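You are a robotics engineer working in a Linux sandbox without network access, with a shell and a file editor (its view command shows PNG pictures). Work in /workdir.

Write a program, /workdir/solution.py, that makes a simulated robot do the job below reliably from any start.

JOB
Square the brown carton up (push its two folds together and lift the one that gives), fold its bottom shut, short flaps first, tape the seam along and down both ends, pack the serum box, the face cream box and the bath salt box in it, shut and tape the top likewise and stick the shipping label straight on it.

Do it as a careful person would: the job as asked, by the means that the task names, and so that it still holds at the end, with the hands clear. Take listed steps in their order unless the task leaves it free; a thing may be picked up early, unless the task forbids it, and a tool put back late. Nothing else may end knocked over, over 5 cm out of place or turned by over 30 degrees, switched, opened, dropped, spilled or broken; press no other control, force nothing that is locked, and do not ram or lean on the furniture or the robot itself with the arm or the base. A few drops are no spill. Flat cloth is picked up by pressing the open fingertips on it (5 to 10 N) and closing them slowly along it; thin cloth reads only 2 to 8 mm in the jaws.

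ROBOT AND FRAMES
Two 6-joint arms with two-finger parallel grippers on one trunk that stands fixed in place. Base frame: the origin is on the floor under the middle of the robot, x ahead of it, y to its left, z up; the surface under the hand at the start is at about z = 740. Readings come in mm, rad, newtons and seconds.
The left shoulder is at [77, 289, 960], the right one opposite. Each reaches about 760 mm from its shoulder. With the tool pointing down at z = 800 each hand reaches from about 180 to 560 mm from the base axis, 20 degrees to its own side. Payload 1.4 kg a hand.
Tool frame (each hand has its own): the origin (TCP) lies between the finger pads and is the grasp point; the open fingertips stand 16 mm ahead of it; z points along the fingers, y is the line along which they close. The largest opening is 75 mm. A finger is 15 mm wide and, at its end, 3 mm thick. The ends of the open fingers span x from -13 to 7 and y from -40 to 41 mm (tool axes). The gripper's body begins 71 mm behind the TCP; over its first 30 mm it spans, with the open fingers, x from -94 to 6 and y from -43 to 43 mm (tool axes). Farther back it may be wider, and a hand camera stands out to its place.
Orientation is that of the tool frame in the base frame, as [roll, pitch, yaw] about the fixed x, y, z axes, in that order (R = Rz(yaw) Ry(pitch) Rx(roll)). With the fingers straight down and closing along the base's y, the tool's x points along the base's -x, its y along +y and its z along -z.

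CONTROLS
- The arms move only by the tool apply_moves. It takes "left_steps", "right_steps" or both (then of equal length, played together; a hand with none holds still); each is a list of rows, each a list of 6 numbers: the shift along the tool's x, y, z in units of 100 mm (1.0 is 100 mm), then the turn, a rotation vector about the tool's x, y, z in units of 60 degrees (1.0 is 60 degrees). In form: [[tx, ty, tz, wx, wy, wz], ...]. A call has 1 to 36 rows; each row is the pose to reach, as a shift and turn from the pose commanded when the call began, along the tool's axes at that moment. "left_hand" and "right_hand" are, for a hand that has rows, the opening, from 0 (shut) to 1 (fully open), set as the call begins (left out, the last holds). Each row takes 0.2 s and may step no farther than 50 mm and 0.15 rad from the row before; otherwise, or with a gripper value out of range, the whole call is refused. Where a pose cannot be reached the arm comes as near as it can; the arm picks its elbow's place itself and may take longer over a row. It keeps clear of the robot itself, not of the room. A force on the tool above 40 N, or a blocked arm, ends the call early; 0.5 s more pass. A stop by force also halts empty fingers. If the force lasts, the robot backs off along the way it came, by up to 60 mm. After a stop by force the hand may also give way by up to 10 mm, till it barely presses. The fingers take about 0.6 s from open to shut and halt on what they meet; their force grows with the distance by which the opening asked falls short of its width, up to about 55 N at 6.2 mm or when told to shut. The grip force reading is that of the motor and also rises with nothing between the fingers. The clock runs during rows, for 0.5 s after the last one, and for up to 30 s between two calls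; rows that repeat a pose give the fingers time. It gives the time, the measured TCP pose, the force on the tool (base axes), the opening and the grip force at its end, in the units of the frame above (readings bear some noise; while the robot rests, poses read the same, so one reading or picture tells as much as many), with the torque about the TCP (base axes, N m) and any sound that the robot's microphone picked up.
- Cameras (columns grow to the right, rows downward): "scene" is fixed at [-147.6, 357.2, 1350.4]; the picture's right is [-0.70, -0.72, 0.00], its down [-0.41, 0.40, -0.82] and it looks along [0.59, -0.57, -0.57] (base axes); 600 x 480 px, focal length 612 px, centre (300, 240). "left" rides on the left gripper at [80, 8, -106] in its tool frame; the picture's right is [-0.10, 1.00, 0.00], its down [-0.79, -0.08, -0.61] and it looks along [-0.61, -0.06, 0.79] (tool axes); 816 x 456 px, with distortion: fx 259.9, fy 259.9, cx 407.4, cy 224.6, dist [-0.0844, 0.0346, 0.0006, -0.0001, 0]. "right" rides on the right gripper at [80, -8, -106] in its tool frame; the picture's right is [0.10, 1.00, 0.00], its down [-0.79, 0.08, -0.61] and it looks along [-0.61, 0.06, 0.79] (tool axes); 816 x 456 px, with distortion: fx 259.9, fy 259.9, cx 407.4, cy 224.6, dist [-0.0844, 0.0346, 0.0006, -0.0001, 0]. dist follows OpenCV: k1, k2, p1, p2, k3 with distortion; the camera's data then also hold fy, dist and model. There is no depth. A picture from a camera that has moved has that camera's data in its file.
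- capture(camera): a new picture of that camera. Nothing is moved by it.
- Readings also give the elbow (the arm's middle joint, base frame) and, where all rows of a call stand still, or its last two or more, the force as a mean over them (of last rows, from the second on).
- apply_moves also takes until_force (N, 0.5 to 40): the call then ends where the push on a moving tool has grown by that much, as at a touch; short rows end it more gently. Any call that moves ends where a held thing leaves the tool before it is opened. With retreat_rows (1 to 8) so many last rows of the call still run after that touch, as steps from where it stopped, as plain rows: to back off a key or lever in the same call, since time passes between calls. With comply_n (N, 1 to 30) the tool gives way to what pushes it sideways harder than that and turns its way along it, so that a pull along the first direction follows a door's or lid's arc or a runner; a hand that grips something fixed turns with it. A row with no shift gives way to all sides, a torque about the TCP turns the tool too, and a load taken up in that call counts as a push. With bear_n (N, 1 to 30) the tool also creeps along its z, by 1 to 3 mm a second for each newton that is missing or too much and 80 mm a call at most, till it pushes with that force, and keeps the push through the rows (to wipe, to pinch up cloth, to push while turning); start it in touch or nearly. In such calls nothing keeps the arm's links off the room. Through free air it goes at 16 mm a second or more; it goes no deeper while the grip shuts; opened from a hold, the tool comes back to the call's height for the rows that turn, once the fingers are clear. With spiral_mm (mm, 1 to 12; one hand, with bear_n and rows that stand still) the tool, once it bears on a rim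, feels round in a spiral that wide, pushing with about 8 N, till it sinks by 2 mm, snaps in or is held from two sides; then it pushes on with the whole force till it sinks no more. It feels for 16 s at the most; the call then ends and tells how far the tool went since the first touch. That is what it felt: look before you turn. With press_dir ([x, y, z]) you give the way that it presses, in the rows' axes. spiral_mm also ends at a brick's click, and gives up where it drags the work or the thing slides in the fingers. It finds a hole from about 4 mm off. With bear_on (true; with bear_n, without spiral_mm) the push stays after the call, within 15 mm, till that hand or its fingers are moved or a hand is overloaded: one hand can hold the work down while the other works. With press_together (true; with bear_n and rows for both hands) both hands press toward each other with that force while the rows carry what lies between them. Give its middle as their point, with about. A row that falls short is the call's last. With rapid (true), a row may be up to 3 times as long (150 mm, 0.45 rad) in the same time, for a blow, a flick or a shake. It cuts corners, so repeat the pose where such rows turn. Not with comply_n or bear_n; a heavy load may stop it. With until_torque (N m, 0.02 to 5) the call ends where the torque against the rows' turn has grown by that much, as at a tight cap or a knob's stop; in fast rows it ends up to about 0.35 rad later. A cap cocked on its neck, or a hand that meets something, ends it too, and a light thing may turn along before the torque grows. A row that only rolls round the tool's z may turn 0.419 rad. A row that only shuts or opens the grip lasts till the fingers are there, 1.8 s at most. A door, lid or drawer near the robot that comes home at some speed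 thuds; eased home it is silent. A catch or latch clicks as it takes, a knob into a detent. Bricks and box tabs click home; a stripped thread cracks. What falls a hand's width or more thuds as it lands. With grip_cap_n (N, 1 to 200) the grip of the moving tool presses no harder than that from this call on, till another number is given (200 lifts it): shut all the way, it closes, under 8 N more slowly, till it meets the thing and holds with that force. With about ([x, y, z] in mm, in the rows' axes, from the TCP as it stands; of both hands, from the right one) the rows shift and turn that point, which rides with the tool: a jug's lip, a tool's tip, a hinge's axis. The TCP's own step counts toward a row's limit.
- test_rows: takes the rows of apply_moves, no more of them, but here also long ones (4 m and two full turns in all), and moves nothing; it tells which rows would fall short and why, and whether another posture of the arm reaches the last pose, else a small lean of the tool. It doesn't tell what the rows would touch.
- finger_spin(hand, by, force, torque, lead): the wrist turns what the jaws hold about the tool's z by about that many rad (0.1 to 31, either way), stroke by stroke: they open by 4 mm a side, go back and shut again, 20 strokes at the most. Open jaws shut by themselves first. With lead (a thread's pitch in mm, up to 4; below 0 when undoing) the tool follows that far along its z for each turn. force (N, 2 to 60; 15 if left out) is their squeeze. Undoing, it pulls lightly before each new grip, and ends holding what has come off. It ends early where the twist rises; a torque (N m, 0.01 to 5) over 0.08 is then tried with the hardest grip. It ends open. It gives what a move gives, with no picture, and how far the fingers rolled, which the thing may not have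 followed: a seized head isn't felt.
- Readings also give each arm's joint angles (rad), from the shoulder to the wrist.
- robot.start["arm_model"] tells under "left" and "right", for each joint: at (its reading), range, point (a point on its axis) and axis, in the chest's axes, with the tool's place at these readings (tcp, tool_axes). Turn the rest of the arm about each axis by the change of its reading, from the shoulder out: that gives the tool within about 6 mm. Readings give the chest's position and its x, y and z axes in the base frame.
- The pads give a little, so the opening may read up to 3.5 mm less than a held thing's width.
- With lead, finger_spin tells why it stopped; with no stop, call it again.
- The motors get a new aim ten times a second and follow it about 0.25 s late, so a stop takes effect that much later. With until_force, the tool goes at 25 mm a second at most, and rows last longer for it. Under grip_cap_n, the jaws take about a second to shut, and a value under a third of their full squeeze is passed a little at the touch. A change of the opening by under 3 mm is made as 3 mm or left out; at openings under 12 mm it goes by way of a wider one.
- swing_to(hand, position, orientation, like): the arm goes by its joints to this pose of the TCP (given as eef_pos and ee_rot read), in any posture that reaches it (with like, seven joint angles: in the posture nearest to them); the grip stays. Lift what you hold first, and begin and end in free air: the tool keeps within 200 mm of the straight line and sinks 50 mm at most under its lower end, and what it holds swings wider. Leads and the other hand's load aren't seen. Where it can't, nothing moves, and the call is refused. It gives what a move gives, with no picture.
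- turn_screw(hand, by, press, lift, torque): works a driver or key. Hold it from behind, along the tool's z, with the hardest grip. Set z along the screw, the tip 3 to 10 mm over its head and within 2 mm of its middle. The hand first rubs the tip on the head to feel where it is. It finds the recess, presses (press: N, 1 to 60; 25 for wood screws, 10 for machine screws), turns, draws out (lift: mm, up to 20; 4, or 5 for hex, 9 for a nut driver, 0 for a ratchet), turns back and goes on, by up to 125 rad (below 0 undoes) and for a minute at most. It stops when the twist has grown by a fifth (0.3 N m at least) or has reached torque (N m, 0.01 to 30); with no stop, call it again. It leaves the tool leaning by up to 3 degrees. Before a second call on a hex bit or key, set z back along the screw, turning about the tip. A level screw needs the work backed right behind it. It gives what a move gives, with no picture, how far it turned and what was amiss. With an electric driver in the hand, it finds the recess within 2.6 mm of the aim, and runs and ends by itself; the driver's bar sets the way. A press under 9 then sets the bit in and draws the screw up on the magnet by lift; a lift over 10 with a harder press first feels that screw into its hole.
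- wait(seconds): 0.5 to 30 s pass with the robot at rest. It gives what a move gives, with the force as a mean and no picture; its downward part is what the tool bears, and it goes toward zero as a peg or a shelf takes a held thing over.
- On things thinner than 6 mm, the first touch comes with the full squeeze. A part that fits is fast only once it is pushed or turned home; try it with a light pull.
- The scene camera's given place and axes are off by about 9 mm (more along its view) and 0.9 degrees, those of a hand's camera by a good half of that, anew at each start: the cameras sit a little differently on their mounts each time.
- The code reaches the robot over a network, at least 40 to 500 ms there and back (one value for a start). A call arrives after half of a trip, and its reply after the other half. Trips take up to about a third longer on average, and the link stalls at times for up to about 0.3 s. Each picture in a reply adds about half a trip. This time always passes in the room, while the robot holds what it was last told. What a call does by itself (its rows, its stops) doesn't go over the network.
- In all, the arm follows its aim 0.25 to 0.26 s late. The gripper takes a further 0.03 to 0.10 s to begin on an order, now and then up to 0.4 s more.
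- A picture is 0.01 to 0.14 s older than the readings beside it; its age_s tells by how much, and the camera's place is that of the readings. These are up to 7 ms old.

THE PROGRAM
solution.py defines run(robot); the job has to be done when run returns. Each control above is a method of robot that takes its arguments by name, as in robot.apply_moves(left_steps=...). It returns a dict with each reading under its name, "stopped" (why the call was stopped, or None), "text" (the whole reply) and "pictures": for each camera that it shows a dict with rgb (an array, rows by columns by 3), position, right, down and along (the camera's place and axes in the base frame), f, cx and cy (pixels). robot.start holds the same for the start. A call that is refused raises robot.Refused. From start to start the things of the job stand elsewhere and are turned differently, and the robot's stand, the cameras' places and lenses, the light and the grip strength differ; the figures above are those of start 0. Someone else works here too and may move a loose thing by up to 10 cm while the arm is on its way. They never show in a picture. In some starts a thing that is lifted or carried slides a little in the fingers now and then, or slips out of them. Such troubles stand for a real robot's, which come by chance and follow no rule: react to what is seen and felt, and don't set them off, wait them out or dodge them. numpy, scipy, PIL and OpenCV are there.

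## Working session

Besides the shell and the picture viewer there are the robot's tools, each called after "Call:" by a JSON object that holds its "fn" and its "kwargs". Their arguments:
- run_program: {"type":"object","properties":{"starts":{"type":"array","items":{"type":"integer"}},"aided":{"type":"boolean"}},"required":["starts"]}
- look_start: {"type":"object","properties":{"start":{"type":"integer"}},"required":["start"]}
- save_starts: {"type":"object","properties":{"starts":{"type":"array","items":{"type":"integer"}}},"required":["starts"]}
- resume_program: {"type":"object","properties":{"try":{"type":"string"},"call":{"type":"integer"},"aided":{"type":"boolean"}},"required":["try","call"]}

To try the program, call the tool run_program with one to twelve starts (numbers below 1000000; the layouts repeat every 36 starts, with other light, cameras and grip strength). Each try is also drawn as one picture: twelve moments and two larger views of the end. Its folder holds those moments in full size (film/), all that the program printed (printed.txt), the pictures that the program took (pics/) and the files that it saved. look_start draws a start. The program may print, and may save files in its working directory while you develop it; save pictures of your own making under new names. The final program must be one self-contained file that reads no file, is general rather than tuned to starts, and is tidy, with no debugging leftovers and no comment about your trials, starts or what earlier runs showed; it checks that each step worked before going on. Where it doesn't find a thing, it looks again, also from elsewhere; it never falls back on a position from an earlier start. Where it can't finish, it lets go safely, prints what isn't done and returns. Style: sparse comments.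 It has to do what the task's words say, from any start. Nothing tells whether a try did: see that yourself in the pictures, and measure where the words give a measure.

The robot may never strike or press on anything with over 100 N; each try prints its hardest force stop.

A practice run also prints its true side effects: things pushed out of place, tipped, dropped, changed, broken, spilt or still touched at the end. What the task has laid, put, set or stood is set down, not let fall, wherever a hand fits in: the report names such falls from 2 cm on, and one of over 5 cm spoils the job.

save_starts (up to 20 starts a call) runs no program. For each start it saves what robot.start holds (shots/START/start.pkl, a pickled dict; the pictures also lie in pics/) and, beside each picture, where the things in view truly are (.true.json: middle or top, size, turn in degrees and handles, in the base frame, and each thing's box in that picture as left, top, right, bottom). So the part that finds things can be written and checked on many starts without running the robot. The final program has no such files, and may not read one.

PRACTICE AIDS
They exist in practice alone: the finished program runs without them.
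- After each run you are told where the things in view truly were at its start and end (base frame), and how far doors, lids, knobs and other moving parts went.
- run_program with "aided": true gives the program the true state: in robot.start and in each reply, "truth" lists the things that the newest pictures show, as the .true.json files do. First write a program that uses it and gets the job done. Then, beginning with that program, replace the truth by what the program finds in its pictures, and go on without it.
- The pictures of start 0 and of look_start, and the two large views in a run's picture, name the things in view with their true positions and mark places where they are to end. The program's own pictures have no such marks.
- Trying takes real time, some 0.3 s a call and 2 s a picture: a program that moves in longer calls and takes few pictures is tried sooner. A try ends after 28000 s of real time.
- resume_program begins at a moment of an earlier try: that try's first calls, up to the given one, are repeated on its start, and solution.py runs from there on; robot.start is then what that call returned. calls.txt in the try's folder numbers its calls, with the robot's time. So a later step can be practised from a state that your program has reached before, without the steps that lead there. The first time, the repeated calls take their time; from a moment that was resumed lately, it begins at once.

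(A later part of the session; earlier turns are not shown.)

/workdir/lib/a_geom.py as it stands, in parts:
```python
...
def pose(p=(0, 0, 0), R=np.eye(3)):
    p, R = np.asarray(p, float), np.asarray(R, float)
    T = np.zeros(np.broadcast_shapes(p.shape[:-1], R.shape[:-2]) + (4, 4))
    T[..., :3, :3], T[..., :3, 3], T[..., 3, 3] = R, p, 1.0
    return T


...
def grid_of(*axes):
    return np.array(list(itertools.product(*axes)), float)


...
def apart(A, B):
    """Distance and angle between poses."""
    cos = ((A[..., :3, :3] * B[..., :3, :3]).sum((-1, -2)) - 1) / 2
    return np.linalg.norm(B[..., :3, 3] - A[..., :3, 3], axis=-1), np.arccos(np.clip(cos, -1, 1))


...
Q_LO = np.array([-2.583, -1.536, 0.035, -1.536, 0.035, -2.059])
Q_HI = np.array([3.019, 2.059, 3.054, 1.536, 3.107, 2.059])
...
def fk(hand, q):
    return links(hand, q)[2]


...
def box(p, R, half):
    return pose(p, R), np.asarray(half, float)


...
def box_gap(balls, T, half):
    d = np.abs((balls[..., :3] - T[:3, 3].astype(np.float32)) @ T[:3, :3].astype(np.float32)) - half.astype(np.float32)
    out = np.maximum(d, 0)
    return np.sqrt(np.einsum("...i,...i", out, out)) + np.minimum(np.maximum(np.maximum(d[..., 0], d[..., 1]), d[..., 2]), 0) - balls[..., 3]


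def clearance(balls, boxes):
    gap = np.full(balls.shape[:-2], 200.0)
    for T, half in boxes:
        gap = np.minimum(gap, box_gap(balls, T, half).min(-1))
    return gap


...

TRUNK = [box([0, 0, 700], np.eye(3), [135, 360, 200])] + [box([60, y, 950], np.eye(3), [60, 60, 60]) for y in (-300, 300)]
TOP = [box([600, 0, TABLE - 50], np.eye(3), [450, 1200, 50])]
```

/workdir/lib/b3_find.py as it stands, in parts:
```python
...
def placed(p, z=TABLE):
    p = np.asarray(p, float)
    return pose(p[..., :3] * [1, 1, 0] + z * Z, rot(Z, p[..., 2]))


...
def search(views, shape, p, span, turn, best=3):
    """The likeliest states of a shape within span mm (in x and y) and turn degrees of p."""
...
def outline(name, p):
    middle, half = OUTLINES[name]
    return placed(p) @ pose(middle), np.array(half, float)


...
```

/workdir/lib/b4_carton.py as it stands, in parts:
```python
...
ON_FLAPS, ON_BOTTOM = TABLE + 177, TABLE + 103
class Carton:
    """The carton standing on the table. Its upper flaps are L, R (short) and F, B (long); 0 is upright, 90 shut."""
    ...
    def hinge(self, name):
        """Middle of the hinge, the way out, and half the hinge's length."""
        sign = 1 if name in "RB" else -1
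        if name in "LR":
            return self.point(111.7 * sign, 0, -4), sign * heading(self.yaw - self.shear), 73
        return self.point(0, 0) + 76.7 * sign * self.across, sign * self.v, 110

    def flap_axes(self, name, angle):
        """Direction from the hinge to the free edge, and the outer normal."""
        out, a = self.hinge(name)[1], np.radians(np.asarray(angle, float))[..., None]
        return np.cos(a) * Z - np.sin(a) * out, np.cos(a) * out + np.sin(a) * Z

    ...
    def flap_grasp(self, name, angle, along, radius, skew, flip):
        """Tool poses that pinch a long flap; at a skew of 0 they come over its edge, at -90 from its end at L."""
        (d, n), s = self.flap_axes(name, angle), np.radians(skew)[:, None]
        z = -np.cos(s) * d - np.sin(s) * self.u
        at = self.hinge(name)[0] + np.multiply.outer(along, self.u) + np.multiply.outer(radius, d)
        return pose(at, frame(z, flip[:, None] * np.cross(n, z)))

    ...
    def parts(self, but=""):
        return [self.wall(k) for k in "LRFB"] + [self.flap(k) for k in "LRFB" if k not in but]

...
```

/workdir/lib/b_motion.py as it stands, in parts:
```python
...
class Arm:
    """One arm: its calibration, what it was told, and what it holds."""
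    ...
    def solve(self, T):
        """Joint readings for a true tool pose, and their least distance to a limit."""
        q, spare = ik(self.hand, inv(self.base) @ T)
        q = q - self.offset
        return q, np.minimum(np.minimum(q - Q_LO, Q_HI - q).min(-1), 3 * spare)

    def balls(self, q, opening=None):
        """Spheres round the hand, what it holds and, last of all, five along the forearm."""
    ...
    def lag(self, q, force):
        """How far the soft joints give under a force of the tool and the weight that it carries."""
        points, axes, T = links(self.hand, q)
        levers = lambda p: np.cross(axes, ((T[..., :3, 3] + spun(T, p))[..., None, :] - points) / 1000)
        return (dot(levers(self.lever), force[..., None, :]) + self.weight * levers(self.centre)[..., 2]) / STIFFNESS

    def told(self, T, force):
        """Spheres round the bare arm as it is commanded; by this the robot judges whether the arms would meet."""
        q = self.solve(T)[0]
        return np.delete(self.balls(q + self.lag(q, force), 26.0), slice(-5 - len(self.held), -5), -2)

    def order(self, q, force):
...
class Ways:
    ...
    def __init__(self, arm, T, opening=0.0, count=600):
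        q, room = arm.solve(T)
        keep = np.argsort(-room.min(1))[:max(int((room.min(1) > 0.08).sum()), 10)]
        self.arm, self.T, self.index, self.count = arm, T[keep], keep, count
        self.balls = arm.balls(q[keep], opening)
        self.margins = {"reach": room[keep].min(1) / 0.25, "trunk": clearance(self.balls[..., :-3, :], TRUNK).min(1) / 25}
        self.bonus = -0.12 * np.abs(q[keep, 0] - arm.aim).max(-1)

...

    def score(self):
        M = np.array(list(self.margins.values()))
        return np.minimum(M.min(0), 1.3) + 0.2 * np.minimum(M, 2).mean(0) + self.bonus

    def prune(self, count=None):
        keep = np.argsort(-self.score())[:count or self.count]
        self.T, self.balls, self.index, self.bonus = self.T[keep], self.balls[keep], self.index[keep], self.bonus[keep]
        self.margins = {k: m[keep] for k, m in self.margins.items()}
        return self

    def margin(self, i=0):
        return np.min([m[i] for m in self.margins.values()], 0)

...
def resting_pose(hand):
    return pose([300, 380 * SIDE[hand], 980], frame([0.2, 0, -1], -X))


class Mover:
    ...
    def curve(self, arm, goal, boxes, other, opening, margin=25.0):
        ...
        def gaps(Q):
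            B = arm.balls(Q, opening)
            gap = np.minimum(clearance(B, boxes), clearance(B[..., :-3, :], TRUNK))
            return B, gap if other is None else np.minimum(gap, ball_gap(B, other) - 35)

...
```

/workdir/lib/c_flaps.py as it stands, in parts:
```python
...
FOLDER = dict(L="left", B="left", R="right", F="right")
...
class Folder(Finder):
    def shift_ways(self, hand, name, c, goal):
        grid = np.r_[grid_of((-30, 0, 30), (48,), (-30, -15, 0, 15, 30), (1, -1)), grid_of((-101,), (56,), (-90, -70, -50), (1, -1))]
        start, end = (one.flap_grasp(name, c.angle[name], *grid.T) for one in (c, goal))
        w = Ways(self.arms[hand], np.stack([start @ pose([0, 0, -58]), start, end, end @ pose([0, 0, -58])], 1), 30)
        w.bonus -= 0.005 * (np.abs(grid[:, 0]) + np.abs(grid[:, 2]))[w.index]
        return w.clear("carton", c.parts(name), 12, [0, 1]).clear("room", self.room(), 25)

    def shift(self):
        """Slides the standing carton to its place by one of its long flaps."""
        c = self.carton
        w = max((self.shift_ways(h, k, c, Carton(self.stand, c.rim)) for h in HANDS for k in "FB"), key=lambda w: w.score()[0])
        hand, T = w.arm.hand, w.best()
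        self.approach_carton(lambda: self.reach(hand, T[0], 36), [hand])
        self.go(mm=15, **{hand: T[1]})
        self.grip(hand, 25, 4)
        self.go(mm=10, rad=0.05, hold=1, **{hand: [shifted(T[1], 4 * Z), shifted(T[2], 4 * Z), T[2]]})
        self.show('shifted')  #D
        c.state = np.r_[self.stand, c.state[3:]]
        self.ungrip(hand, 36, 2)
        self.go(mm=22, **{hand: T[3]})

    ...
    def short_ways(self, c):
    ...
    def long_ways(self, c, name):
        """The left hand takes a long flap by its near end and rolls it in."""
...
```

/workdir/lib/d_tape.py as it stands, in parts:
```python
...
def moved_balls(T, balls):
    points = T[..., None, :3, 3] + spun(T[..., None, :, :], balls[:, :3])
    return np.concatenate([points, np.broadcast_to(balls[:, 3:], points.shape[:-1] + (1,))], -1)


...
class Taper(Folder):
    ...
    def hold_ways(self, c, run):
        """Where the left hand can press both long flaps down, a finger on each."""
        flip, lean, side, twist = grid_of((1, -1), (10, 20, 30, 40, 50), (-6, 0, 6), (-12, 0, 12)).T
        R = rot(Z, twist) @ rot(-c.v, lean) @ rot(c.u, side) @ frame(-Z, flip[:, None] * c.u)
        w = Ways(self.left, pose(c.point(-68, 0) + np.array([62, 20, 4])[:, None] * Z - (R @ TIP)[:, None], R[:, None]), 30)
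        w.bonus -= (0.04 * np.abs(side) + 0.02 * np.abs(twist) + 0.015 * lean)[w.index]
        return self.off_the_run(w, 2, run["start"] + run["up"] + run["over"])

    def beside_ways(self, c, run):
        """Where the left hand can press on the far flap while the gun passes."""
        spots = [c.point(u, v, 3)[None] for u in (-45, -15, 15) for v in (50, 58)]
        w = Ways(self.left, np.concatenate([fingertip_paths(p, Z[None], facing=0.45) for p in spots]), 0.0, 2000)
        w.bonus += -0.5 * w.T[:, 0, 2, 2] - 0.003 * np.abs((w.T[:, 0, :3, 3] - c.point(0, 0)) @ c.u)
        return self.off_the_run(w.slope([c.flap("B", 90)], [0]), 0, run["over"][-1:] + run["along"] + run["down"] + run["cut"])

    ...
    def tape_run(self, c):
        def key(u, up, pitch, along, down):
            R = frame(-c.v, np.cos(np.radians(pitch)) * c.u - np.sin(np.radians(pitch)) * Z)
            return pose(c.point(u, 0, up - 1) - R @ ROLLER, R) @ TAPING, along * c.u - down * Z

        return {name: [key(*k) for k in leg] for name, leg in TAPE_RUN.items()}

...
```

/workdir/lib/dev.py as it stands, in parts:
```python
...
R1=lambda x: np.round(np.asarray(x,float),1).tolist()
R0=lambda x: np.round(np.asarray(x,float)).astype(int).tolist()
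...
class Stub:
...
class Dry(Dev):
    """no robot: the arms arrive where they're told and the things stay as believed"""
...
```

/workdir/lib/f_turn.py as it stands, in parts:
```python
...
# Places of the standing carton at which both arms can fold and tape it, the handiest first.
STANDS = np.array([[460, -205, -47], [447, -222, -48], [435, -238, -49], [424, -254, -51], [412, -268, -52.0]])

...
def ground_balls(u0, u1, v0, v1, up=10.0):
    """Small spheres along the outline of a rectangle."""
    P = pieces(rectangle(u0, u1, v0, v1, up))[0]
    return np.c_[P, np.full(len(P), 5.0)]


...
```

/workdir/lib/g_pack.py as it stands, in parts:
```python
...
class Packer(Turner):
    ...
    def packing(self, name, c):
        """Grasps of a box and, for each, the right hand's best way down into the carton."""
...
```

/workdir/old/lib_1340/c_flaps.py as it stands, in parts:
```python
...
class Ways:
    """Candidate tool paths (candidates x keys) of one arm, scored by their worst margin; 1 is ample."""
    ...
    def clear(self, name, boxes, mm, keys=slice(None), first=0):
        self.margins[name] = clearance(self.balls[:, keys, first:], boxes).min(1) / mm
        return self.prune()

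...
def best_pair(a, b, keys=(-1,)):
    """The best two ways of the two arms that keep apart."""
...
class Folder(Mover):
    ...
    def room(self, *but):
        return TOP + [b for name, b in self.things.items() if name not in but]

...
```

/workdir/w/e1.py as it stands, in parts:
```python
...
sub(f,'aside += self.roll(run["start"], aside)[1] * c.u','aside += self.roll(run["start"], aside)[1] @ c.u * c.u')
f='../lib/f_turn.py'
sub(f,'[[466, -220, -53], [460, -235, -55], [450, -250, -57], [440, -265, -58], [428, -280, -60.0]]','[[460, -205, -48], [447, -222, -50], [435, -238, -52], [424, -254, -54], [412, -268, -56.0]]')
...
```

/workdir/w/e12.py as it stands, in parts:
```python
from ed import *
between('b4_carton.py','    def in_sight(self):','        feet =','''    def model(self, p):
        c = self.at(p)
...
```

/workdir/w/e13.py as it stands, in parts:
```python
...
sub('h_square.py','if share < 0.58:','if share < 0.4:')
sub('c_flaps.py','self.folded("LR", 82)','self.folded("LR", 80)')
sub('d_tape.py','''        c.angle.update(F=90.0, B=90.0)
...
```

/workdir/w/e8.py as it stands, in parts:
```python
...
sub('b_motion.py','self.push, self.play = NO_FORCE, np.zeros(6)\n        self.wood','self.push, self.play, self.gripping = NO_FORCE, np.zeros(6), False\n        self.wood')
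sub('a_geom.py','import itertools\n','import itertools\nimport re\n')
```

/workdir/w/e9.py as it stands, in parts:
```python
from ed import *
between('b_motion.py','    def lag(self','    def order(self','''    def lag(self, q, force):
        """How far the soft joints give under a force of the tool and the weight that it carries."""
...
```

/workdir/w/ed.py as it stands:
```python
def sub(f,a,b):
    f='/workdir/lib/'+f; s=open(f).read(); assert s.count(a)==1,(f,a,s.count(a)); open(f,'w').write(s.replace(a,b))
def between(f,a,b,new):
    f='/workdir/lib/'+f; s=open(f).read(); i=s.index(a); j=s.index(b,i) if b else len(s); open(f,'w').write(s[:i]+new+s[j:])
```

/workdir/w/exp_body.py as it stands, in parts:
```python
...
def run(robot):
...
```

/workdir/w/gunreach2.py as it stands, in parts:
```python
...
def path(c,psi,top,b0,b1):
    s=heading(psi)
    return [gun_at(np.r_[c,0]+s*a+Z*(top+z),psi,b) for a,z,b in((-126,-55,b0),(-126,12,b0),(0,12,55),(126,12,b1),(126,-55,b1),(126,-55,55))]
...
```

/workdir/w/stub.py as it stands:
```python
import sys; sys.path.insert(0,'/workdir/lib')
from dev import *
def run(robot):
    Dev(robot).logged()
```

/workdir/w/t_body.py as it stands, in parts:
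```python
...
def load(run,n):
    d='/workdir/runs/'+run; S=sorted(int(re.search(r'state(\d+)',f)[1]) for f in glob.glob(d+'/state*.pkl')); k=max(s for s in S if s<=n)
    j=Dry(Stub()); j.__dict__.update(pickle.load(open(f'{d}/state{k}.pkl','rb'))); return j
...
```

```bash
cd /workdir; cp w/stub.py solution.py; cat > w/t_body2.py <<'P'
import sys; sys.path.insert(0,'/workdir/lib')
from dev import *
O=pickle.load(open('/workdir/runs/090_start19/body.pkl','rb')); A={h:Arm(h) for h in HANDS}
S=[];free=[]
from collections import Counter
C=Counter()
for hand,q,g,t in O:
    m=re.search(r'\(row (\d+): ([^;]*)',t)
    C[m[2] if m else t[:30]]+=1
    if not m: free.append((hand,q)); continue
    k=int(m[1])-3
    if 'body' in m[2] and k>0: S.append((hand,q[k],q[k-1])); free.append((hand,q[:k]))
print(C,len(S))
rows=[]
for hand,q,_ in S:
    B=A[hand].balls(q,75.0 ); G=np.array([box_gap(B[:-3],*b) for b in TRUNK]); b,i=np.unravel_index(G.argmin(),G.shape)
    rows.append((b,i,G.min(),*(B[i,:3]*[1,SIDE[hand],1])))
rows=np.array(rows)
for b,i in sorted({(r[0],r[1]) for r in rows}):
    r=rows[(rows[:,0]==b)&(rows[:,1]==i)]; print(int(b),int(i),len(r),'gap',R0(np.percentile(r[:,2],[0,25,50,75,100])))
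for i in (36,32,33):
    r=rows[rows[:,1]==i]; r=r[np.argsort(r[:,4])]
    print(i,[R0(x[2:]) for x in r[::max(1,len(r)//22)]])
P
python w/t_body2.py
```

```text
Counter({"the arm would meet the robot's body": 183, 'every row is in reach': 124, 'joint 4 at its end (1 is at the shoulder)': 12, 'joint 6 at its end (1 is at the shoulder)': 1}) 183
0 6 1 gap [19, 19, 19, 19, 19]
0 8 1 gap [10, 10, 10, 10, 10]
0 14 8 gap [-17, 0, 9, 22, 25]
0 15 4 gap [-24, -15, 5, 22, 23]
0 16 11 gap [-11, 8, 23, 25, 27]
0 17 7 gap [3, 10, 12, 15, 22]
0 18 2 gap [6, 7, 7, 7, 8]
0 20 4 gap [-5, 3, 7, 10, 16]
0 21 6 gap [-19, 0, 23, 26, 28]
0 25 1 gap [10, 10, 10, 10, 10]
0 28 3 gap [19, 20, 21, 23, 25]
0 30 1 gap [14, 14, 14, 14, 14]
0 31 1 gap [17, 17, 17, 17, 17]
0 32 23 gap [-25, -3, 2, 10, 19]
0 33 75 gap [-37, -4, 10, 15, 25]
0 36 15 gap [-23, 1, 12, 18, 26]
0 37 2 gap [20, 21, 23, 25, 26]
1 33 3 gap [-16, -15, -14, -6, 1]
1 36 1 gap [1, 1, 1, 1, 1]
2 16 2 gap [-8, -5, -2, 1, 3]
2 17 1 gap [-5, -5, -5, -5, -5]
2 19 1 gap [2, 2, 2, 2, 2]
2 32 2 gap [-19, -15, -12, -8, -5]
2 33 7 gap [-21, -13, -10, -2, 12]
2 36 1 gap [16, 16, 16, 16, 16]
36 [[-4, 176, -78, 910], [17, 198, -67, 882], [6, 183, -56, 920], [8, 189, -54, 892], [24, 205, -3, 869], [-4, 177, 19, 899], [-7, 173, 40, 904], [26, 207, 41, 868], [19, 185, 56, 942], [25, 206, 61, 862], [-23, 157, 87, 905], [6, 156, 121, 947], [14, 195, 122, 889], [17, 198, 123, 885], [1, 165, 232, 1022], [16, 179, 290, 1028], [12, 193, 334, 892]]
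32 [[11, 192, -180, 829], [-25, 144, -148, 919], [0, 119, -134, 946], [12, 193, -121, 847], [19, 171, -105, 954], [-19, 162, -68, 895], [8, 189, -66, 871], [-2, 173, -56, 921], [5, 186, -43, 878], [-2, 179, -28, 873], [15, 196, -25, 844], [-8, 173, -21, 878], [-21, 121, -17, 925], [11, 192, -14, 875], [9, 184, 16, 925], [4, 152, 57, 947], [1, 170, 68, 932], [0, 171, 78, 928], [14, 195, 88, 810], [-4, 177, 107, 904], [-18, 150, 114, 924], [2, 170, 125, 932], [10, 191, 127, 868], [-19, 144, 374, 989], [-5, 155, 380, 987]]
33 [[15, 174, -211, 866], [16, 175, -86, 861], [12, 171, -65, 817], [3, 125, -48, 927], [-16, 143, -17, 889], [11, 170, 0, 846], [19, 178, 26, 811], [22, 181, 55, 858], [2, 139, 62, 926], [25, 184, 76, 817], [20, 179, 101, 844], [11, 170, 107, 807], [10, 136, 120, 934], [14, 173, 128, 885], [3, 162, 165, 869], [21, 180, 177, 842], [-1, 158, 190, 889], [1, 160, 202, 768], [1, 133, 218, 964], [15, 174, 249, 865], [-33, 109, 258, 891], [4, 163, 280, 874], [-8, 151, 287, 880], [-5, 139, 296, 945], [-12, 132, 305, 929], [17, 176, 315, 863], [-14, 130, 319, 947], [-16, 128, 348, 981], [14, 173, 365, 864]]
```

```bash
cd /workdir; cat >> w/t_body2.py <<'P'
print()
BB=np.array([A[h].balls(q,75.0)[:-3] for h,q,_ in S]); FF=np.array([A[h].balls(q[-1],75.0)[:-3] for h,q in free])
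for x1,z1,x2,z2 in ((135,900,135,900),(160,885,140,925),(160,870,140,910),(160,860,125,915),(158,875,130,905),(160,880,120,920)):
    T=[box([0,0,z1-200],np.eye(3),[x1,360,200]),box([0,0,z2-200],np.eye(3),[x2,360,200])]+TRUNK[1:]
    print(x1,z1,x2,z2,R0(np.percentile(clearance(BB,T),[5,25,50,75,90,97,100])),R0(np.percentile(clearance(FF,T),[5,25,50,75])))
P
python w/t_body2.py | tail -6
```

```text
135 900 135 900 [-19, -4, 9, 16, 22, 25, 28] [-25, -10, 1, 16]
160 885 140 925 [-35, -20, -12, -6, -1, 1, 3] [-40, -23, -12, -5]
160 870 140 910 [-29, -15, -10, -3, 0, 2, 3] [-33, -18, -9, -2]
160 860 125 915 [-23, -12, -6, -1, 2, 3, 8] [-27, -11, -5, 2]
158 875 130 905 [-26, -13, -8, -1, 2, 3, 5] [-27, -14, -7, 0]
160 880 120 920 [-29, -15, -10, -4, 0, 2, 3] [-29, -17, -8, -2]
```

```bash
cd /workdir/w; python - <<'P'
from ed import *
sub('a_geom.py','''TRUNK = [box([0, 0, 700], np.eye(3), [135, 360, 200])] + [box([60, y, 950], np.eye(3), [60, 60, 60]) for y in (-300, 300)]''',
'''TRUNK = [box([0, 0, z - 200], np.eye(3), [x, 360, 200]) for x, z in ((160, 870), (140, 910))]
TRUNK += [box([60, y, 950], np.eye(3), [75, 60, 60]) for y in (-300, 300)]''')
sub('b_motion.py','''clearance(self.balls[..., :-3, :], TRUNK).min(1) / 25}''','''(clearance(self.balls[..., :-3, :], TRUNK).min(1) - 2) / 15}''')
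sub('b_motion.py','''    def told(self, T, force):
        """Spheres round the bare arm as it is commanded; by this the robot judges whether the arms would meet."""
        q = self.solve(T)[0]
        return np.delete(self.balls(q + self.lag(q, force), 26.0), slice(-5 - len(self.held), -5), -2)
''','''    def bearable(self, T, force):
        """The force, lessened so that the wrist does not give far enough to count as blocked."""
        q = self.solve(T)[0]
        turn = apart(fk(self.hand, q), fk(self.hand, q + self.lag(q, force)))[1]
        return force * (0.28 / np.maximum(turn, 0.28))[..., None]

    def told(self, T, force):
        """Spheres round the bare arm as it is commanded; by this the robot judges what the arm would meet."""
        q = self.solve(T)[0]
        q = np.clip(q + self.lag(q, force), Q_LO, Q_HI)
        return np.delete(self.balls(q, 26.0), slice(-5 - len(self.held), -5), -2)
''')
sub('b_motion.py','''    def score(self):
        M =''','''    def pressing(self, force, keys=slice(None)):
        """The arm has to be able to press with this force."""
        force = self.arm.bearable(self.T[:, keys], force)
        self.margins["trunk"] = np.minimum(self.margins["trunk"], clearance(self.arm.told(self.T[:, keys], force)[..., :-3, :], TRUNK).min(1) / 10)
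        strength = np.linalg.norm(force, axis=-1).min(1)
        self.bonus += 0.25 * (strength - strength.max())
        return self.prune()

    def score(self):
        M =''')
sub('b_motion.py','''gap = np.minimum(clearance(B, boxes), clearance(B[..., :-3, :], TRUNK))''','''gap = np.minimum(clearance(B, boxes), clearance(B[..., :-3, :], TRUNK) + 6)''')
P
cd ..; cat > w/t_long.py <<'P'
import sys; sys.path.insert(0,'/workdir/lib')
from dev import *
j=Dry(Stub()); j.places={}; j.clutter=[]
for rim in (ON_BOTTOM,ON_FLAPS):
  for st in [*STANDS,STANDS[0]+[15,-8,0],STANDS[0]+[25,-15,-3],STANDS[0]+[30,0,0],STANDS[0]+[0,0,-10],STANDS[0]+[0,0,8]]:
    o=f'{rim} {R0(st)}'
    for name in 'BF':
      for P in (11,6):
        c=Carton(st,rim,L=90,R=90,F=-8,B=-8 if name=='B' else 46)
        w=j.long_ways(c,name).pressing(-P*Z,slice(2,None)); t,f=grid_of((4, 8, 12, 16, 22, 30), (1, -1))[w.index[0]]
        o+=f" | {name}{P} t{t:.0f} f{f:.0f} r{w.margins['reach'][0]:.1f} tr{w.margins['trunk'][0]:.1f} F{-j.left.bearable(w.T[0,-1],-P*Z)[2]:.0f}"
    print(o)
P
python w/t_long.py
```

```text
843.0 [460, -205, -47] | B11 t4 f1 r0.7 tr0.1 F9 | B6 t4 f1 r0.7 tr0.3 F6 | F11 t12 f-1 r0.8 tr1.3 F9 | F6 t12 f-1 r0.8 tr1.3 F6
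843.0 [447, -222, -48] | B11 t4 f1 r0.8 tr-0.7 F9 | B6 t4 f1 r0.8 tr-0.4 F6 | F11 t8 f-1 r0.7 tr0.9 F8 | F6 t8 f-1 r0.7 tr0.9 F6
843.0 [435, -238, -49] | B11 t4 f1 r0.9 tr-1.3 F9 | B6 t4 f1 r0.9 tr-1.1 F6 | F11 t30 f-1 r1.6 tr0.7 F11 | F6 t4 f-1 r0.7 tr0.4 F6
843.0 [424, -254, -51] | B11 t4 f1 r1.0 tr-1.6 F9 | B6 t4 f1 r1.0 tr-1.4 F6 | F11 t30 f-1 r1.7 tr0.4 F11 | F6 t30 f-1 r1.7 tr0.4 F6
843.0 [412, -268, -52] | B11 t4 f1 r1.1 tr-2.2 F9 | B6 t4 f1 r1.1 tr-2.0 F6 | F11 t30 f-1 r1.8 tr-0.2 F10 | F6 t30 f-1 r1.8 tr-0.2 F6
843.0 [475, -213, -47] | B11 t8 f1 r1.1 tr1.0 F9 | B6 t8 f1 r1.1 tr1.0 F6 | F11 t8 f-1 r0.9 tr2.3 F8 | F6 t8 f-1 r0.9 tr2.3 F6
843.0 [485, -220, -50] | B11 t8 f1 r1.2 tr2.1 F9 | B6 t8 f1 r1.2 tr2.1 F6 | F11 t4 f-1 r1.0 tr1.5 F8 | F6 t4 f-1 r1.0 tr1.5 F6
843.0 [490, -205, -47] | B11 t8 f1 r1.1 tr1.9 F9 | B6 t8 f1 r1.1 tr1.9 F6 | F11 t8 f-1 r1.0 tr2.6 F9 | F6 t8 f-1 r1.0 tr2.6 F6
843.0 [460, -205, -57] | B11 t12 f1 r0.8 tr1.4 F9 | B6 t12 f1 r0.8 tr1.4 F6 | F11 t8 f-1 r0.9 tr2.5 F10 | F6 t8 f-1 r0.9 tr2.5 F6
843.0 [460, -205, -39] | B11 t30 f1 r2.4 tr-1.6 F11 | B6 t4 f1 r1.0 tr-1.2 F6 | F11 t30 f-1 r1.3 tr0.7 F10 | F6 t30 f-1 r1.3 tr0.7 F6
917.0 [460, -205, -47] | B11 t4 f1 r1.5 tr1.6 F9 | B6 t4 f1 r1.5 tr1.9 F6 | F11 t4 f-1 r1.4 tr2.6 F8 | F6 t4 f-1 r1.4 tr2.6 F6
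917.0 [447, -222, -48] | B11 t4 f1 r1.6 tr1.0 F9 | B6 t4 f1 r1.6 tr1.4 F6 | F11 t4 f-1 r1.5 tr2.0 F8 | F6 t4 f-1 r1.5 tr2.0 F6
917.0 [435, -238, -49] | B11 t4 f1 r1.7 tr0.5 F9 | B6 t4 f1 r1.7 tr1.0 F6 | F11 t4 f-1 r1.5 tr1.5 F8 | F6 t4 f-1 r1.5 tr1.5 F6
917.0 [424, -254, -51] | B11 t4 f1 r1.8 tr0.3 F9 | B6 t4 f1 r1.8 tr0.7 F6 | F11 t8 f-1 r1.7 tr1.1 F8 | F6 t4 f-1 r1.6 tr1.3 F6
917.0 [412, -268, -52] | B11 t4 f1 r1.8 tr-0.2 F9 | B6 t4 f1 r1.8 tr0.1 F6 | F11 t16 f-1 r2.0 tr0.6 F9 | F6 t12 f-1 r1.9 tr0.8 F6
917.0 [475, -213, -47] | B11 t4 f1 r1.7 tr2.7 F9 | B6 t4 f1 r1.7 tr2.8 F6 | F11 t4 f-1 r1.6 tr3.4 F8 | F6 t4 f-1 r1.6 tr3.4 F6
917.0 [485, -220, -50] | B11 t4 f1 r1.8 tr3.6 F8 | B6 t4 f1 r1.8 tr3.6 F6 | F11 t4 f-1 r1.7 tr4.5 F8 | F6 t4 f-1 r1.7 tr4.5 F6
917.0 [490, -205, -47] | B11 t4 f1 r1.7 tr3.4 F9 | B6 t4 f1 r1.7 tr3.4 F6 | F11 t4 f-1 r1.6 tr4.3 F8 | F6 t4 f-1 r1.6 tr4.3 F6
917.0 [460, -205, -57] | B11 t4 f1 r1.4 tr3.4 F8 | B6 t4 f1 r1.4 tr3.4 F6 | F11 t4 f-1 r1.5 tr4.4 F9 | F6 t4 f-1 r1.5 tr4.4 F6
917.0 [460, -205, -39] | B11 t30 f1 r2.6 tr0.5 F11 | B6 t4 f1 r1.7 tr0.9 F6 | F11 t4 f-1 r1.4 tr1.6 F8 | F6 t4 f-1 r1.4 tr1.6 F6
```

```bash
cd /workdir; ls w/layout*.pkl | wc -l; cat > w/t_stand3.py <<'P'
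import sys; sys.path.insert(0,'/workdir/lib')
from dev import *
import glob
P=grid_of((420,435,450,465,480),(-260,-235,-210),(-47,-53,-59,-65))
j=Dry(Stub()); j.places={}; j.clutter=[]
for a in j.arms.values(): a.aim=a.solve(resting_pose(a.hand))[0]
L=sorted(int(re.search(r'(\d+)',f)[1]) for f in glob.glob('w/layout*.pkl')); G=[]
for k in L:
    D=pickle.load(open(f'/workdir/w/layout{k}.pkl','rb')); th=D['cl']+[outline('label',D['T']['label'])]
    G.append(clearance(moved_balls(placed(P), ground_balls(-114, 114, -79, 79)), th))
G=np.array(G); worst=np.argsort(G.mean(1))[:5]; print('layouts',[L[i] for i in worst])
for i,st in enumerate(P):
    c=Carton(st,ON_BOTTOM,L=90,R=90,F=-8,B=-8); b=j.long_ways(c,'B').pressing(-7*Z,slice(2,None)).margin(); c.angle['B']=46
    f=j.long_ways(c,'F').pressing(-7*Z,slice(2,None)).margin()
    if min(b,f)<0.2: continue
    c.angle['F']=46; run=j.tape_run(c); reach=j.right.solve(np.array([T for leg in run.values() for T,_ in leg]))[1].min()
    o=Carton(st,ON_BOTTOM,L=-10,R=-10,F=-10,B=-10)
    print(R0(st),'B %.1f F %.1f tape %.2f beside %.1f hold %.1f short %.1f'%(b,f,reach,j.beside_ways(c,run).margin(),j.hold_ways(c,run).margin(),min(w.margin() for w in j.short_ways(o))),'pack',[round(float(j.packing(n,o)[1].margins['reach'][0]),1) for n in PACKED],R0(G[worst,i]))
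P
python w/t_stand3.py
```

```text
12
layouts [4, 6, 23, 11, 0]
[420, -260, -59] B 0.3 F 0.9 tape 0.43 beside -0.1 hold 3.7 short 1.7 pack [1.9, 1.6, 1.3] [24, 53, 75, 115, 136]
[420, -260, -65] B 1.0 F 1.1 tape 0.42 beside -1.8 hold 3.7 short 1.8 pack [2.1, 1.6, 1.3] [14, 49, 67, 108, 143]
[420, -235, -65] B 0.7 F 0.9 tape 0.40 beside -2.1 hold 3.7 short 1.8 pack [2.2, 1.6, 1.3] [4, 27, 51, 98, 123]
[420, -210, -65] B 0.4 F 0.8 tape 0.39 beside -2.1 hold 2.6 short 1.8 pack [2.3, 1.6, 1.3] [-4, 15, 40, 88, 102]
[435, -260, -59] B 1.0 F 0.9 tape 0.45 beside -0.4 hold 3.1 short 1.6 pack [1.9, 1.5, 1.6] [11, 46, 64, 102, 121]
[435, -260, -65] B 1.1 F 1.1 tape 0.45 beside -1.8 hold 2.8 short 1.8 pack [2.0, 1.6, 1.7] [9, 43, 58, 95, 128]
[435, -235, -59] B 0.8 F 0.9 tape 0.48 beside -0.7 hold 3.7 short 1.7 pack [2.0, 1.6, 1.7] [-1, 24, 48, 89, 119]
[435, -235, -65] B 0.9 F 1.0 tape 0.43 beside -2.3 hold 3.7 short 1.8 pack [2.1, 1.6, 1.7] [-6, 20, 39, 84, 116]
[435, -210, -59] B 0.5 F 0.8 tape 0.46 beside -1.2 hold 2.1 short 1.8 pack [2.1, 1.6, 1.7] [-8, 12, 36, 76, 99]
[435, -210, -65] B 0.6 F 0.9 tape 0.42 beside -2.4 hold 1.8 short 1.8 pack [2.2, 1.6, 1.7] [-15, 0, 27, 74, 94]
[450, -260, -53] B 1.1 F 0.9 tape 0.34 beside 0.5 hold 2.1 short 1.5 pack [1.6, 1.4, 1.5] [10, 45, 63, 96, 100]
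[450, -260, -59] B 1.2 F 1.1 tape 0.47 beside -0.5 hold 2.1 short 1.4 pack [1.8, 1.5, 1.6] [6, 42, 56, 90, 106]
[450, -260, -65] B 1.2 F 1.1 tape 0.49 beside -1.8 hold 1.7 short 1.6 pack [2.0, 1.5, 1.6] [3, 40, 52, 81, 113]
[450, -235, -53] B 0.9 F 0.9 tape 0.43 beside 0.5 hold 3.7 short 1.2 pack [1.7, 1.4, 1.5] [-3, 23, 47, 81, 98]
[450, -235, -59] B 0.9 F 1.0 tape 0.52 beside -1.1 hold 3.7 short 1.5 pack [1.9, 1.5, 1.6] [-8, 18, 36, 77, 104]
[450, -235, -65] B 0.9 F 1.1 tape 0.47 beside -2.4 hold 3.6 short 1.8 pack [2.1, 1.5, 1.6] [-15, 15, 29, 70, 110]
[450, -210, -53] B 0.6 F 0.8 tape 0.51 beside 0.2 hold 1.2 short 1.3 pack [1.8, 1.4, 1.5] [-12, 9, 32, 66, 96]
[450, -210, -59] B 0.7 F 0.9 tape 0.50 beside -1.5 hold 3.7 short 1.6 pack [2.0, 1.5, 1.6] [-15, -1, 23, 64, 91]
[450, -210, -65] B 0.7 F 0.9 tape 0.45 beside -2.8 hold 3.7 short 1.8 pack [2.1, 1.5, 1.6] [-15, -5, 13, 60, 87]
[465, -260, -47] B 0.9 F 0.9 tape 0.22 beside 1.3 hold 3.7 short 1.3 pack [1.3, 1.2, 1.3] [9, 45, 63, 89, 81]
[465, -260, -53] B 1.3 F 1.1 tape 0.36 beside 0.5 hold 3.7 short 1.3 pack [1.5, 1.3, 1.4] [6, 42, 54, 84, 85]
[465, -260, -59] B 1.2 F 1.1 tape 0.50 beside -0.5 hold 3.7 short 1.1 pack [1.7, 1.4, 1.5] [3, 39, 49, 77, 91]
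[465, -260, -65] B 1.2 F 1.1 tape 0.52 beside -1.8 hold 3.7 short 1.5 pack [1.9, 1.4, 1.5] [3, 39, 47, 68, 98]
[465, -235, -47] B 0.8 F 0.9 tape 0.31 beside 1.2 hold 3.3 short 1.3 pack [1.4, 1.3, 1.4] [-4, 22, 46, 72, 79]
[465, -235, -53] B 1.1 F 1.0 tape 0.45 beside 0.3 hold 3.4 short 1.4 pack [1.6, 1.3, 1.4] [-9, 17, 35, 69, 83]
[465, -235, -59] B 1.0 F 1.1 tape 0.55 beside -1.3 hold 3.3 short 1.3 pack [1.8, 1.4, 1.5] [-15, 14, 26, 64, 89]
[465, -235, -65] B 1.0 F 1.1 tape 0.50 beside -2.4 hold 2.8 short 1.6 pack [2.0, 1.4, 1.6] [-15, 14, 24, 58, 95]
[465, -210, -47] B 0.7 F 0.8 tape 0.40 beside 1.0 hold 3.7 short 1.4 pack [1.5, 1.3, 1.4] [-14, 8, 29, 56, 77]
[465, -210, -53] B 0.9 F 0.9 tape 0.54 beside -0.1 hold 3.7 short 1.6 pack [1.7, 1.3, 1.4] [-15, -3, 20, 54, 81]
[465, -210, -59] B 0.9 F 0.9 tape 0.53 beside -1.7 hold 3.7 short 1.4 pack [1.9, 1.4, 1.5] [-15, -8, 11, 51, 84]
[465, -210, -65] B 0.8 F 1.1 tape 0.48 beside -3.1 hold 3.7 short 1.7 pack [2.1, 1.4, 1.5] [-15, -11, 0, 47, 81]
[480, -260, -47] B 1.5 F 1.1 tape 0.24 beside 1.1 hold 3.7 short 0.5 pack [1.2, 1.1, 1.2] [6, 35, 54, 79, 66]
[480, -260, -53] B 1.4 F 1.1 tape 0.39 beside 0.5 hold 3.7 short 0.9 pack [1.4, 1.2, 1.3] [3, 39, 48, 72, 70]
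[480, -260, -59] B 1.3 F 1.1 tape 0.53 beside -0.6 hold 3.7 short 1.0 pack [1.6, 1.3, 1.4] [2, 39, 45, 64, 76]
[480, -260, -65] B 1.4 F 1.1 tape 0.56 beside -2.3 hold 3.7 short 0.9 pack [1.8, 1.3, 1.4] [2, 39, 44, 54, 83]
[480, -235, -47] B 1.2 F 1.1 tape 0.33 beside 1.0 hold 2.3 short 1.0 pack [1.3, 1.1, 1.2] [-11, 17, 34, 62, 64]
[480, -235, -53] B 1.2 F 1.1 tape 0.47 beside 0.2 hold 2.4 short 1.5 pack [1.5, 1.2, 1.3] [-15, 14, 25, 57, 68]
[480, -235, -59] B 1.2 F 1.1 tape 0.59 beside -1.3 hold 2.2 short 1.6 pack [1.7, 1.3, 1.4] [-15, 14, 22, 51, 74]
[480, -235, -65] B 1.1 F 1.1 tape 0.53 beside -2.3 hold 1.6 short 1.4 pack [1.9, 1.3, 1.5] [-15, 14, 19, 43, 81]
[480, -210, -47] B 1.1 F 0.9 tape 0.42 beside 1.0 hold 3.7 short 1.2 pack [1.4, 1.1, 1.3] [-15, -4, 17, 44, 62]
[480, -210, -53] B 0.9 F 0.9 tape 0.56 beside -0.4 hold 3.7 short 1.3 pack [1.6, 1.2, 1.3] [-15, -8, 9, 43, 66]
[480, -210, -59] B 0.9 F 1.1 tape 0.57 beside -1.9 hold 3.7 short 1.8 pack [1.8, 1.3, 1.4] [-15, -11, -3, 38, 71]
[480, -210, -65] B 0.9 F 1.1 tape 0.51 beside -2.8 hold 3.6 short 1.5 pack [2.0, 1.3, 1.4] [-15, -11, -4, 33, 77]
```

```bash
cd /workdir; sed -i 's/^P=grid_of.*/P=np.r_[grid_of((435,450,465),(-300,-280),(-51,-54,-57)),grid_of((445,455,465),(-260,),(-50,-52)),grid_of((460,470),(-240,),(-48,-50,-52)),grid_of((470,480),(-220,-205),(-47,-49))]/' w/t_stand3.py; python w/t_stand3.py
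```

```text
layouts [4, 6, 23, 11, 0]
[435, -300, -54] B 0.5 F 0.9 tape 0.21 beside 0.4 hold 3.7 short 0.6 pack [1.5, 1.5, 1.5] [51, 87, 103, 131, 120]
[435, -300, -57] B 1.1 F 0.9 tape 0.28 beside 0.1 hold 3.7 short 0.6 pack [1.6, 1.5, 1.5] [49, 85, 100, 126, 122]
[435, -280, -54] B 0.4 F 0.9 tape 0.28 beside 0.6 hold 3.7 short 1.3 pack [1.6, 1.5, 1.5] [33, 68, 87, 119, 118]
[435, -280, -57] B 1.0 F 0.9 tape 0.35 beside 0.1 hold 1.2 short 1.4 pack [1.7, 1.5, 1.6] [30, 66, 83, 116, 121]
[450, -300, -51] B 0.9 F 0.9 tape 0.16 beside 0.9 hold 3.4 short 0.2 pack [1.4, 1.3, 1.4] [48, 70, 87, 120, 102]
[450, -300, -54] B 1.4 F 0.9 tape 0.23 beside 0.4 hold 3.6 short 0.2 pack [1.5, 1.4, 1.4] [46, 72, 89, 118, 105]
[450, -300, -57] B 1.6 F 1.1 tape 0.30 beside -0.2 hold 3.6 short 0.1 pack [1.6, 1.4, 1.5] [45, 75, 90, 114, 108]
[450, -280, -51] B 0.8 F 0.9 tape 0.23 beside 0.8 hold 3.7 short 0.6 pack [1.5, 1.4, 1.4] [29, 65, 82, 110, 101]
[450, -280, -54] B 1.3 F 0.9 tape 0.30 beside 0.4 hold 3.7 short 0.8 pack [1.6, 1.4, 1.5] [27, 63, 78, 107, 103]
[450, -280, -57] B 1.4 F 1.1 tape 0.37 beside 0.1 hold 3.7 short 1.0 pack [1.7, 1.4, 1.5] [26, 62, 75, 103, 106]
[465, -300, -51] B 1.6 F 1.1 tape 0.18 beside 0.8 hold 2.5 short 0.1 pack [1.3, 1.2, 1.3] [45, 55, 72, 105, 88]
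[465, -300, -54] B 1.6 F 1.1 tape 0.25 beside 0.2 hold 2.6 short -0.2 pack [1.4, 1.3, 1.4] [44, 57, 74, 106, 90]
[465, -300, -57] B 1.6 F 1.1 tape 0.32 beside -0.5 hold 2.6 short -0.6 pack [1.5, 1.3, 1.4] [43, 60, 75, 101, 93]
[465, -280, -51] B 1.6 F 1.1 tape 0.25 beside 0.6 hold 3.7 short 0.6 pack [1.4, 1.3, 1.3] [26, 54, 74, 99, 86]
[465, -280, -54] B 1.5 F 1.1 tape 0.32 beside 0.4 hold 3.7 short 0.6 pack [1.5, 1.3, 1.4] [24, 56, 71, 94, 88]
[465, -280, -57] B 1.5 F 1.1 tape 0.39 beside 0.1 hold 3.7 short 0.6 pack [1.6, 1.3, 1.4] [23, 58, 69, 90, 91]
[445, -260, -52] B 0.5 F 0.9 tape 0.31 beside 0.8 hold 2.4 short 1.1 pack [1.6, 1.4, 1.5] [16, 48, 68, 101, 105]
[455, -260, -50] B 0.8 F 0.9 tape 0.28 beside 0.8 hold 1.7 short 1.4 pack [1.5, 1.4, 1.4] [11, 46, 64, 95, 93]
[455, -260, -52] B 1.2 F 0.9 tape 0.33 beside 0.6 hold 1.8 short 1.4 pack [1.6, 1.4, 1.5] [8, 44, 61, 93, 95]
[465, -260, -50] B 1.4 F 1.0 tape 0.29 beside 0.7 hold 3.7 short 1.3 pack [1.4, 1.3, 1.4] [6, 43, 58, 87, 83]
[465, -260, -52] B 1.3 F 1.1 tape 0.34 beside 0.6 hold 3.7 short 1.3 pack [1.5, 1.3, 1.4] [6, 42, 55, 85, 85]
[460, -240, -48] B 0.7 F 0.9 tape 0.31 beside 1.2 hold 3.2 short 1.4 pack [1.5, 1.3, 1.4] [2, 28, 51, 79, 85]
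[460, -240, -50] B 1.0 F 0.9 tape 0.35 beside 0.8 hold 3.3 short 1.3 pack [1.5, 1.3, 1.4] [2, 25, 47, 78, 86]
[460, -240, -52] B 1.1 F 0.9 tape 0.40 beside 0.6 hold 3.3 short 1.4 pack [1.6, 1.4, 1.5] [-2, 23, 43, 76, 88]
[470, -240, -48] B 1.2 F 0.9 tape 0.32 beside 0.9 hold 2.5 short 1.4 pack [1.4, 1.2, 1.3] [-3, 23, 43, 72, 75]
[470, -240, -50] B 1.2 F 1.1 tape 0.37 beside 0.7 hold 2.6 short 1.5 pack [1.5, 1.3, 1.4] [-8, 22, 39, 70, 76]
[470, -240, -52] B 1.2 F 1.1 tape 0.42 beside 0.6 hold 2.6 short 1.5 pack [1.5, 1.3, 1.4] [-12, 22, 36, 69, 78]
[470, -220, -47] B 1.0 F 0.9 tape 0.37 beside 1.0 hold 3.7 short 1.4 pack [1.4, 1.2, 1.3] [-15, 8, 31, 58, 73]
[470, -220, -49] B 1.1 F 0.9 tape 0.42 beside 0.8 hold 3.7 short 1.5 pack [1.5, 1.3, 1.4] [-15, 4, 29, 58, 74]
[470, -205, -47] B 0.8 F 0.8 tape 0.42 beside 1.0 hold 3.7 short 1.5 pack [1.5, 1.2, 1.3] [-15, 2, 22, 49, 71]
[470, -205, -49] B 0.9 F 0.8 tape 0.47 beside 0.6 hold 3.7 short 1.5 pack [1.5, 1.3, 1.4] [-15, 1, 19, 49, 73]
[480, -220, -47] B 1.2 F 0.9 tape 0.38 beside 1.0 hold 3.6 short 1.2 pack [1.3, 1.1, 1.2] [-15, 2, 26, 51, 63]
[480, -220, -49] B 1.1 F 0.9 tape 0.43 beside 0.8 hold 3.7 short 1.3 pack [1.4, 1.2, 1.3] [-15, 2, 21, 51, 64]
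[480, -205, -47] B 1.0 F 0.9 tape 0.43 beside 0.9 hold 3.7 short 1.2 pack [1.4, 1.1, 1.3] [-15, -4, 14, 41, 61]
[480, -205, -49] B 1.0 F 0.9 tape 0.48 beside 0.5 hold 3.7 short 1.4 pack [1.5, 1.2, 1.3] [-15, -9, 11, 40, 63]
```

```bash
cd /workdir/w; python - <<'P'
from ed import *
sub('f_turn.py','''[[460, -205, -47], [447, -222, -48], [435, -238, -49], [424, -254, -51], [412, -268, -52.0]]''','''[[470, -218, -48], [465, -238, -49], [458, -258, -51], [450, -278, -53.0]]''')
sub('b4_carton.py','''        """Tool poses that pinch a long flap; at a skew of 0 they come over its edge, at -90 from its end at L."""
        (d, n), s = self.flap_axes(name, angle), np.radians(skew)[:, None]
        z = -np.cos(s) * d - np.sin(s) * self.u
        at = self.hinge(name)[0] + np.multiply.outer(along, self.u) + np.multiply.outer(radius, d)
''','''        """Tool poses that pinch a flap; at a skew of 0 they come over its edge, at -90 from its end at L or F."""
        (d, n), s, side = self.flap_axes(name, angle), np.radians(skew)[:, None], self.u if name in "FB" else self.across
        z = -np.cos(s) * d - np.sin(s) * side
        at = self.hinge(name)[0] + np.multiply.outer(along, side) + np.multiply.outer(radius, d)
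''')
between('c_flaps.py','    def shift_ways','    def shift(self)','''    def flap_ways(self, hand, name, stages):
        """Ways to pinch a flap and lead it through stages of (carton, angle)."""
        c = stages[0][0]
        half, back = c.hinge(name)[2], pose([0, 0, -58])
        grid = np.r_[grid_of(np.linspace(-1, 1, 7) * (half - 30), (52,), range(-60, 61, 15), (1, -1)), grid_of((9 - half,), (56,), (-90, -70, -50), (1, -1))]
        T = np.stack([one.flap_grasp(name, angle, *grid.T) for one, angle in stages], 1)
        w = Ways(self.arms[hand], np.concatenate([T[:, :1] @ back, T, T[:, -1:] @ back], 1), 34)
        w.bonus -= 0.004 * (np.abs(grid[:, 0]) + np.abs(grid[:, 2]))[w.index]
        w.grid = grid  #D
        return w.clear("carton", c.parts(name), 12, [0, 1]).clear("room", self.room(), 25)

''')
P
cd ..; cat > w/t_spread.py <<'P'
import sys; sys.path.insert(0,'/workdir/lib')
from dev import *
j=Dry(Stub()); j.places={}; j.clutter=[]
for a in j.arms.values(): a.aim=a.solve(resting_pose(a.hand))[0]
for rim in (ON_FLAPS,ON_BOTTOM):
  for st in STANDS[[0,3]]:
    c=Carton(st,rim)
    for names in ('BF','LR'):
        if names=='LR' and rim>900: continue
        W=[j.flap_ways(FOLDER[k],k,[(c,0),(c,-34),(c,-12)]) for k in names]
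        print(rim,R0(st),names,[R0(w.grid[w.index[0]]) for w in W])
        try: best_pair(*W,(0,1,2))
        except Failed: pass
P
python w/t_spread.py
```

```text
917.0 [470, -218, -48] BF [[-27, 52, -60, 1], [0, 52, -30, -1]]
    pair 66 l:reac4.1,trun13.2,cart1.5,room7.4 r:reac1.3,trun7.8,cart2.1,room7.8
917.0 [450, -278, -53] BF [[-27, 52, -60, 1], [0, 52, -30, -1]]
    pair 66 l:reac1.7,trun13.2,cart1.5,room7.4 r:reac1.4,trun6.4,cart2.1,room7.8
843.0 [470, -218, -48] BF [[-27, 52, -60, 1], [0, 52, -15, -1]]
    pair 68 l:reac4.1,trun13.0,cart1.5,room4.5 r:reac1.8,trun7.1,cart3.2,room4.8
843.0 [470, -218, -48] LR [[-43, 52, 30, 1], [-14, 52, -45, -1]]
    pair 168 l:reac-6.3,trun9.5,cart-0.6,room4.5 r:reac1.0,trun13.2,cart1.3,room4.7
843.0 [450, -278, -53] BF [[-27, 52, -60, 1], [0, 52, -15, -1]]
    pair 68 l:reac3.5,trun12.9,cart1.5,room4.5 r:reac1.9,trun6.2,cart3.2,room4.8
843.0 [450, -278, -53] LR [[-43, 52, 30, 1], [14, 52, -60, -1]]
    pair 202 l:reac-10.6,trun8.1,cart1.8,room4.5 r:reac1.7,trun11.3,cart1.1,room4.3
```

```bash
cd /workdir; cat > w/t_spread2.py <<'P'
import sys; sys.path.insert(0,'/workdir/lib')
from dev import *
j=Dry(Stub()); c=Carton(STANDS[0],ON_BOTTOM)
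for skew in (-30,0,30):
  for flip in (1,-1):
    for a in (0,-34):
        T=c.flap_grasp('L',a,0,52,np.array([skew]),np.array([flip]))[0]; q,r=j.left.solve(T); print(skew,flip,a,R0(T[:3,3]),R0(np.degrees(q)),R1(r))
P
python w/t_spread2.py
```

```text
-30 1 0 [395, -135, 891] [57, 72, 14, 99, 120, 100] -1.7
-30 1 -34 [376, -113, 882] [60, 34, 92, 27, 126, 102] 0.3
-30 -1 0 [395, -135, 891] [65, 77, 14, 98, 119, -71] -2.0
-30 -1 -34 [376, -113, 882] [68, 47, 76, 35, 129, -69] 0.8
0 1 0 [395, -135, 891] [48, 72, 14, 94, 90, 90] -1.3
0 1 -34 [376, -113, 882] [48, 31, 98, 18, 90, 90] 0.5
0 -1 0 [395, -135, 891] [57, 72, 14, 94, 90, -81] -1.5
0 -1 -34 [376, -113, 882] [59, 33, 95, 19, 96, -80] 0.7
30 1 0 [395, -135, 891] [40, 77, 14, 94, 60, 81] -1.3
30 1 -34 [376, -113, 882] [38, 41, 88, 22, 55, 80] 0.7
30 -1 0 [395, -135, 891] [48, 72, 14, 94, 60, -90] -1.3
30 -1 -34 [376, -113, 882] [48, 31, 98, 18, 60, -90] 0.5
```

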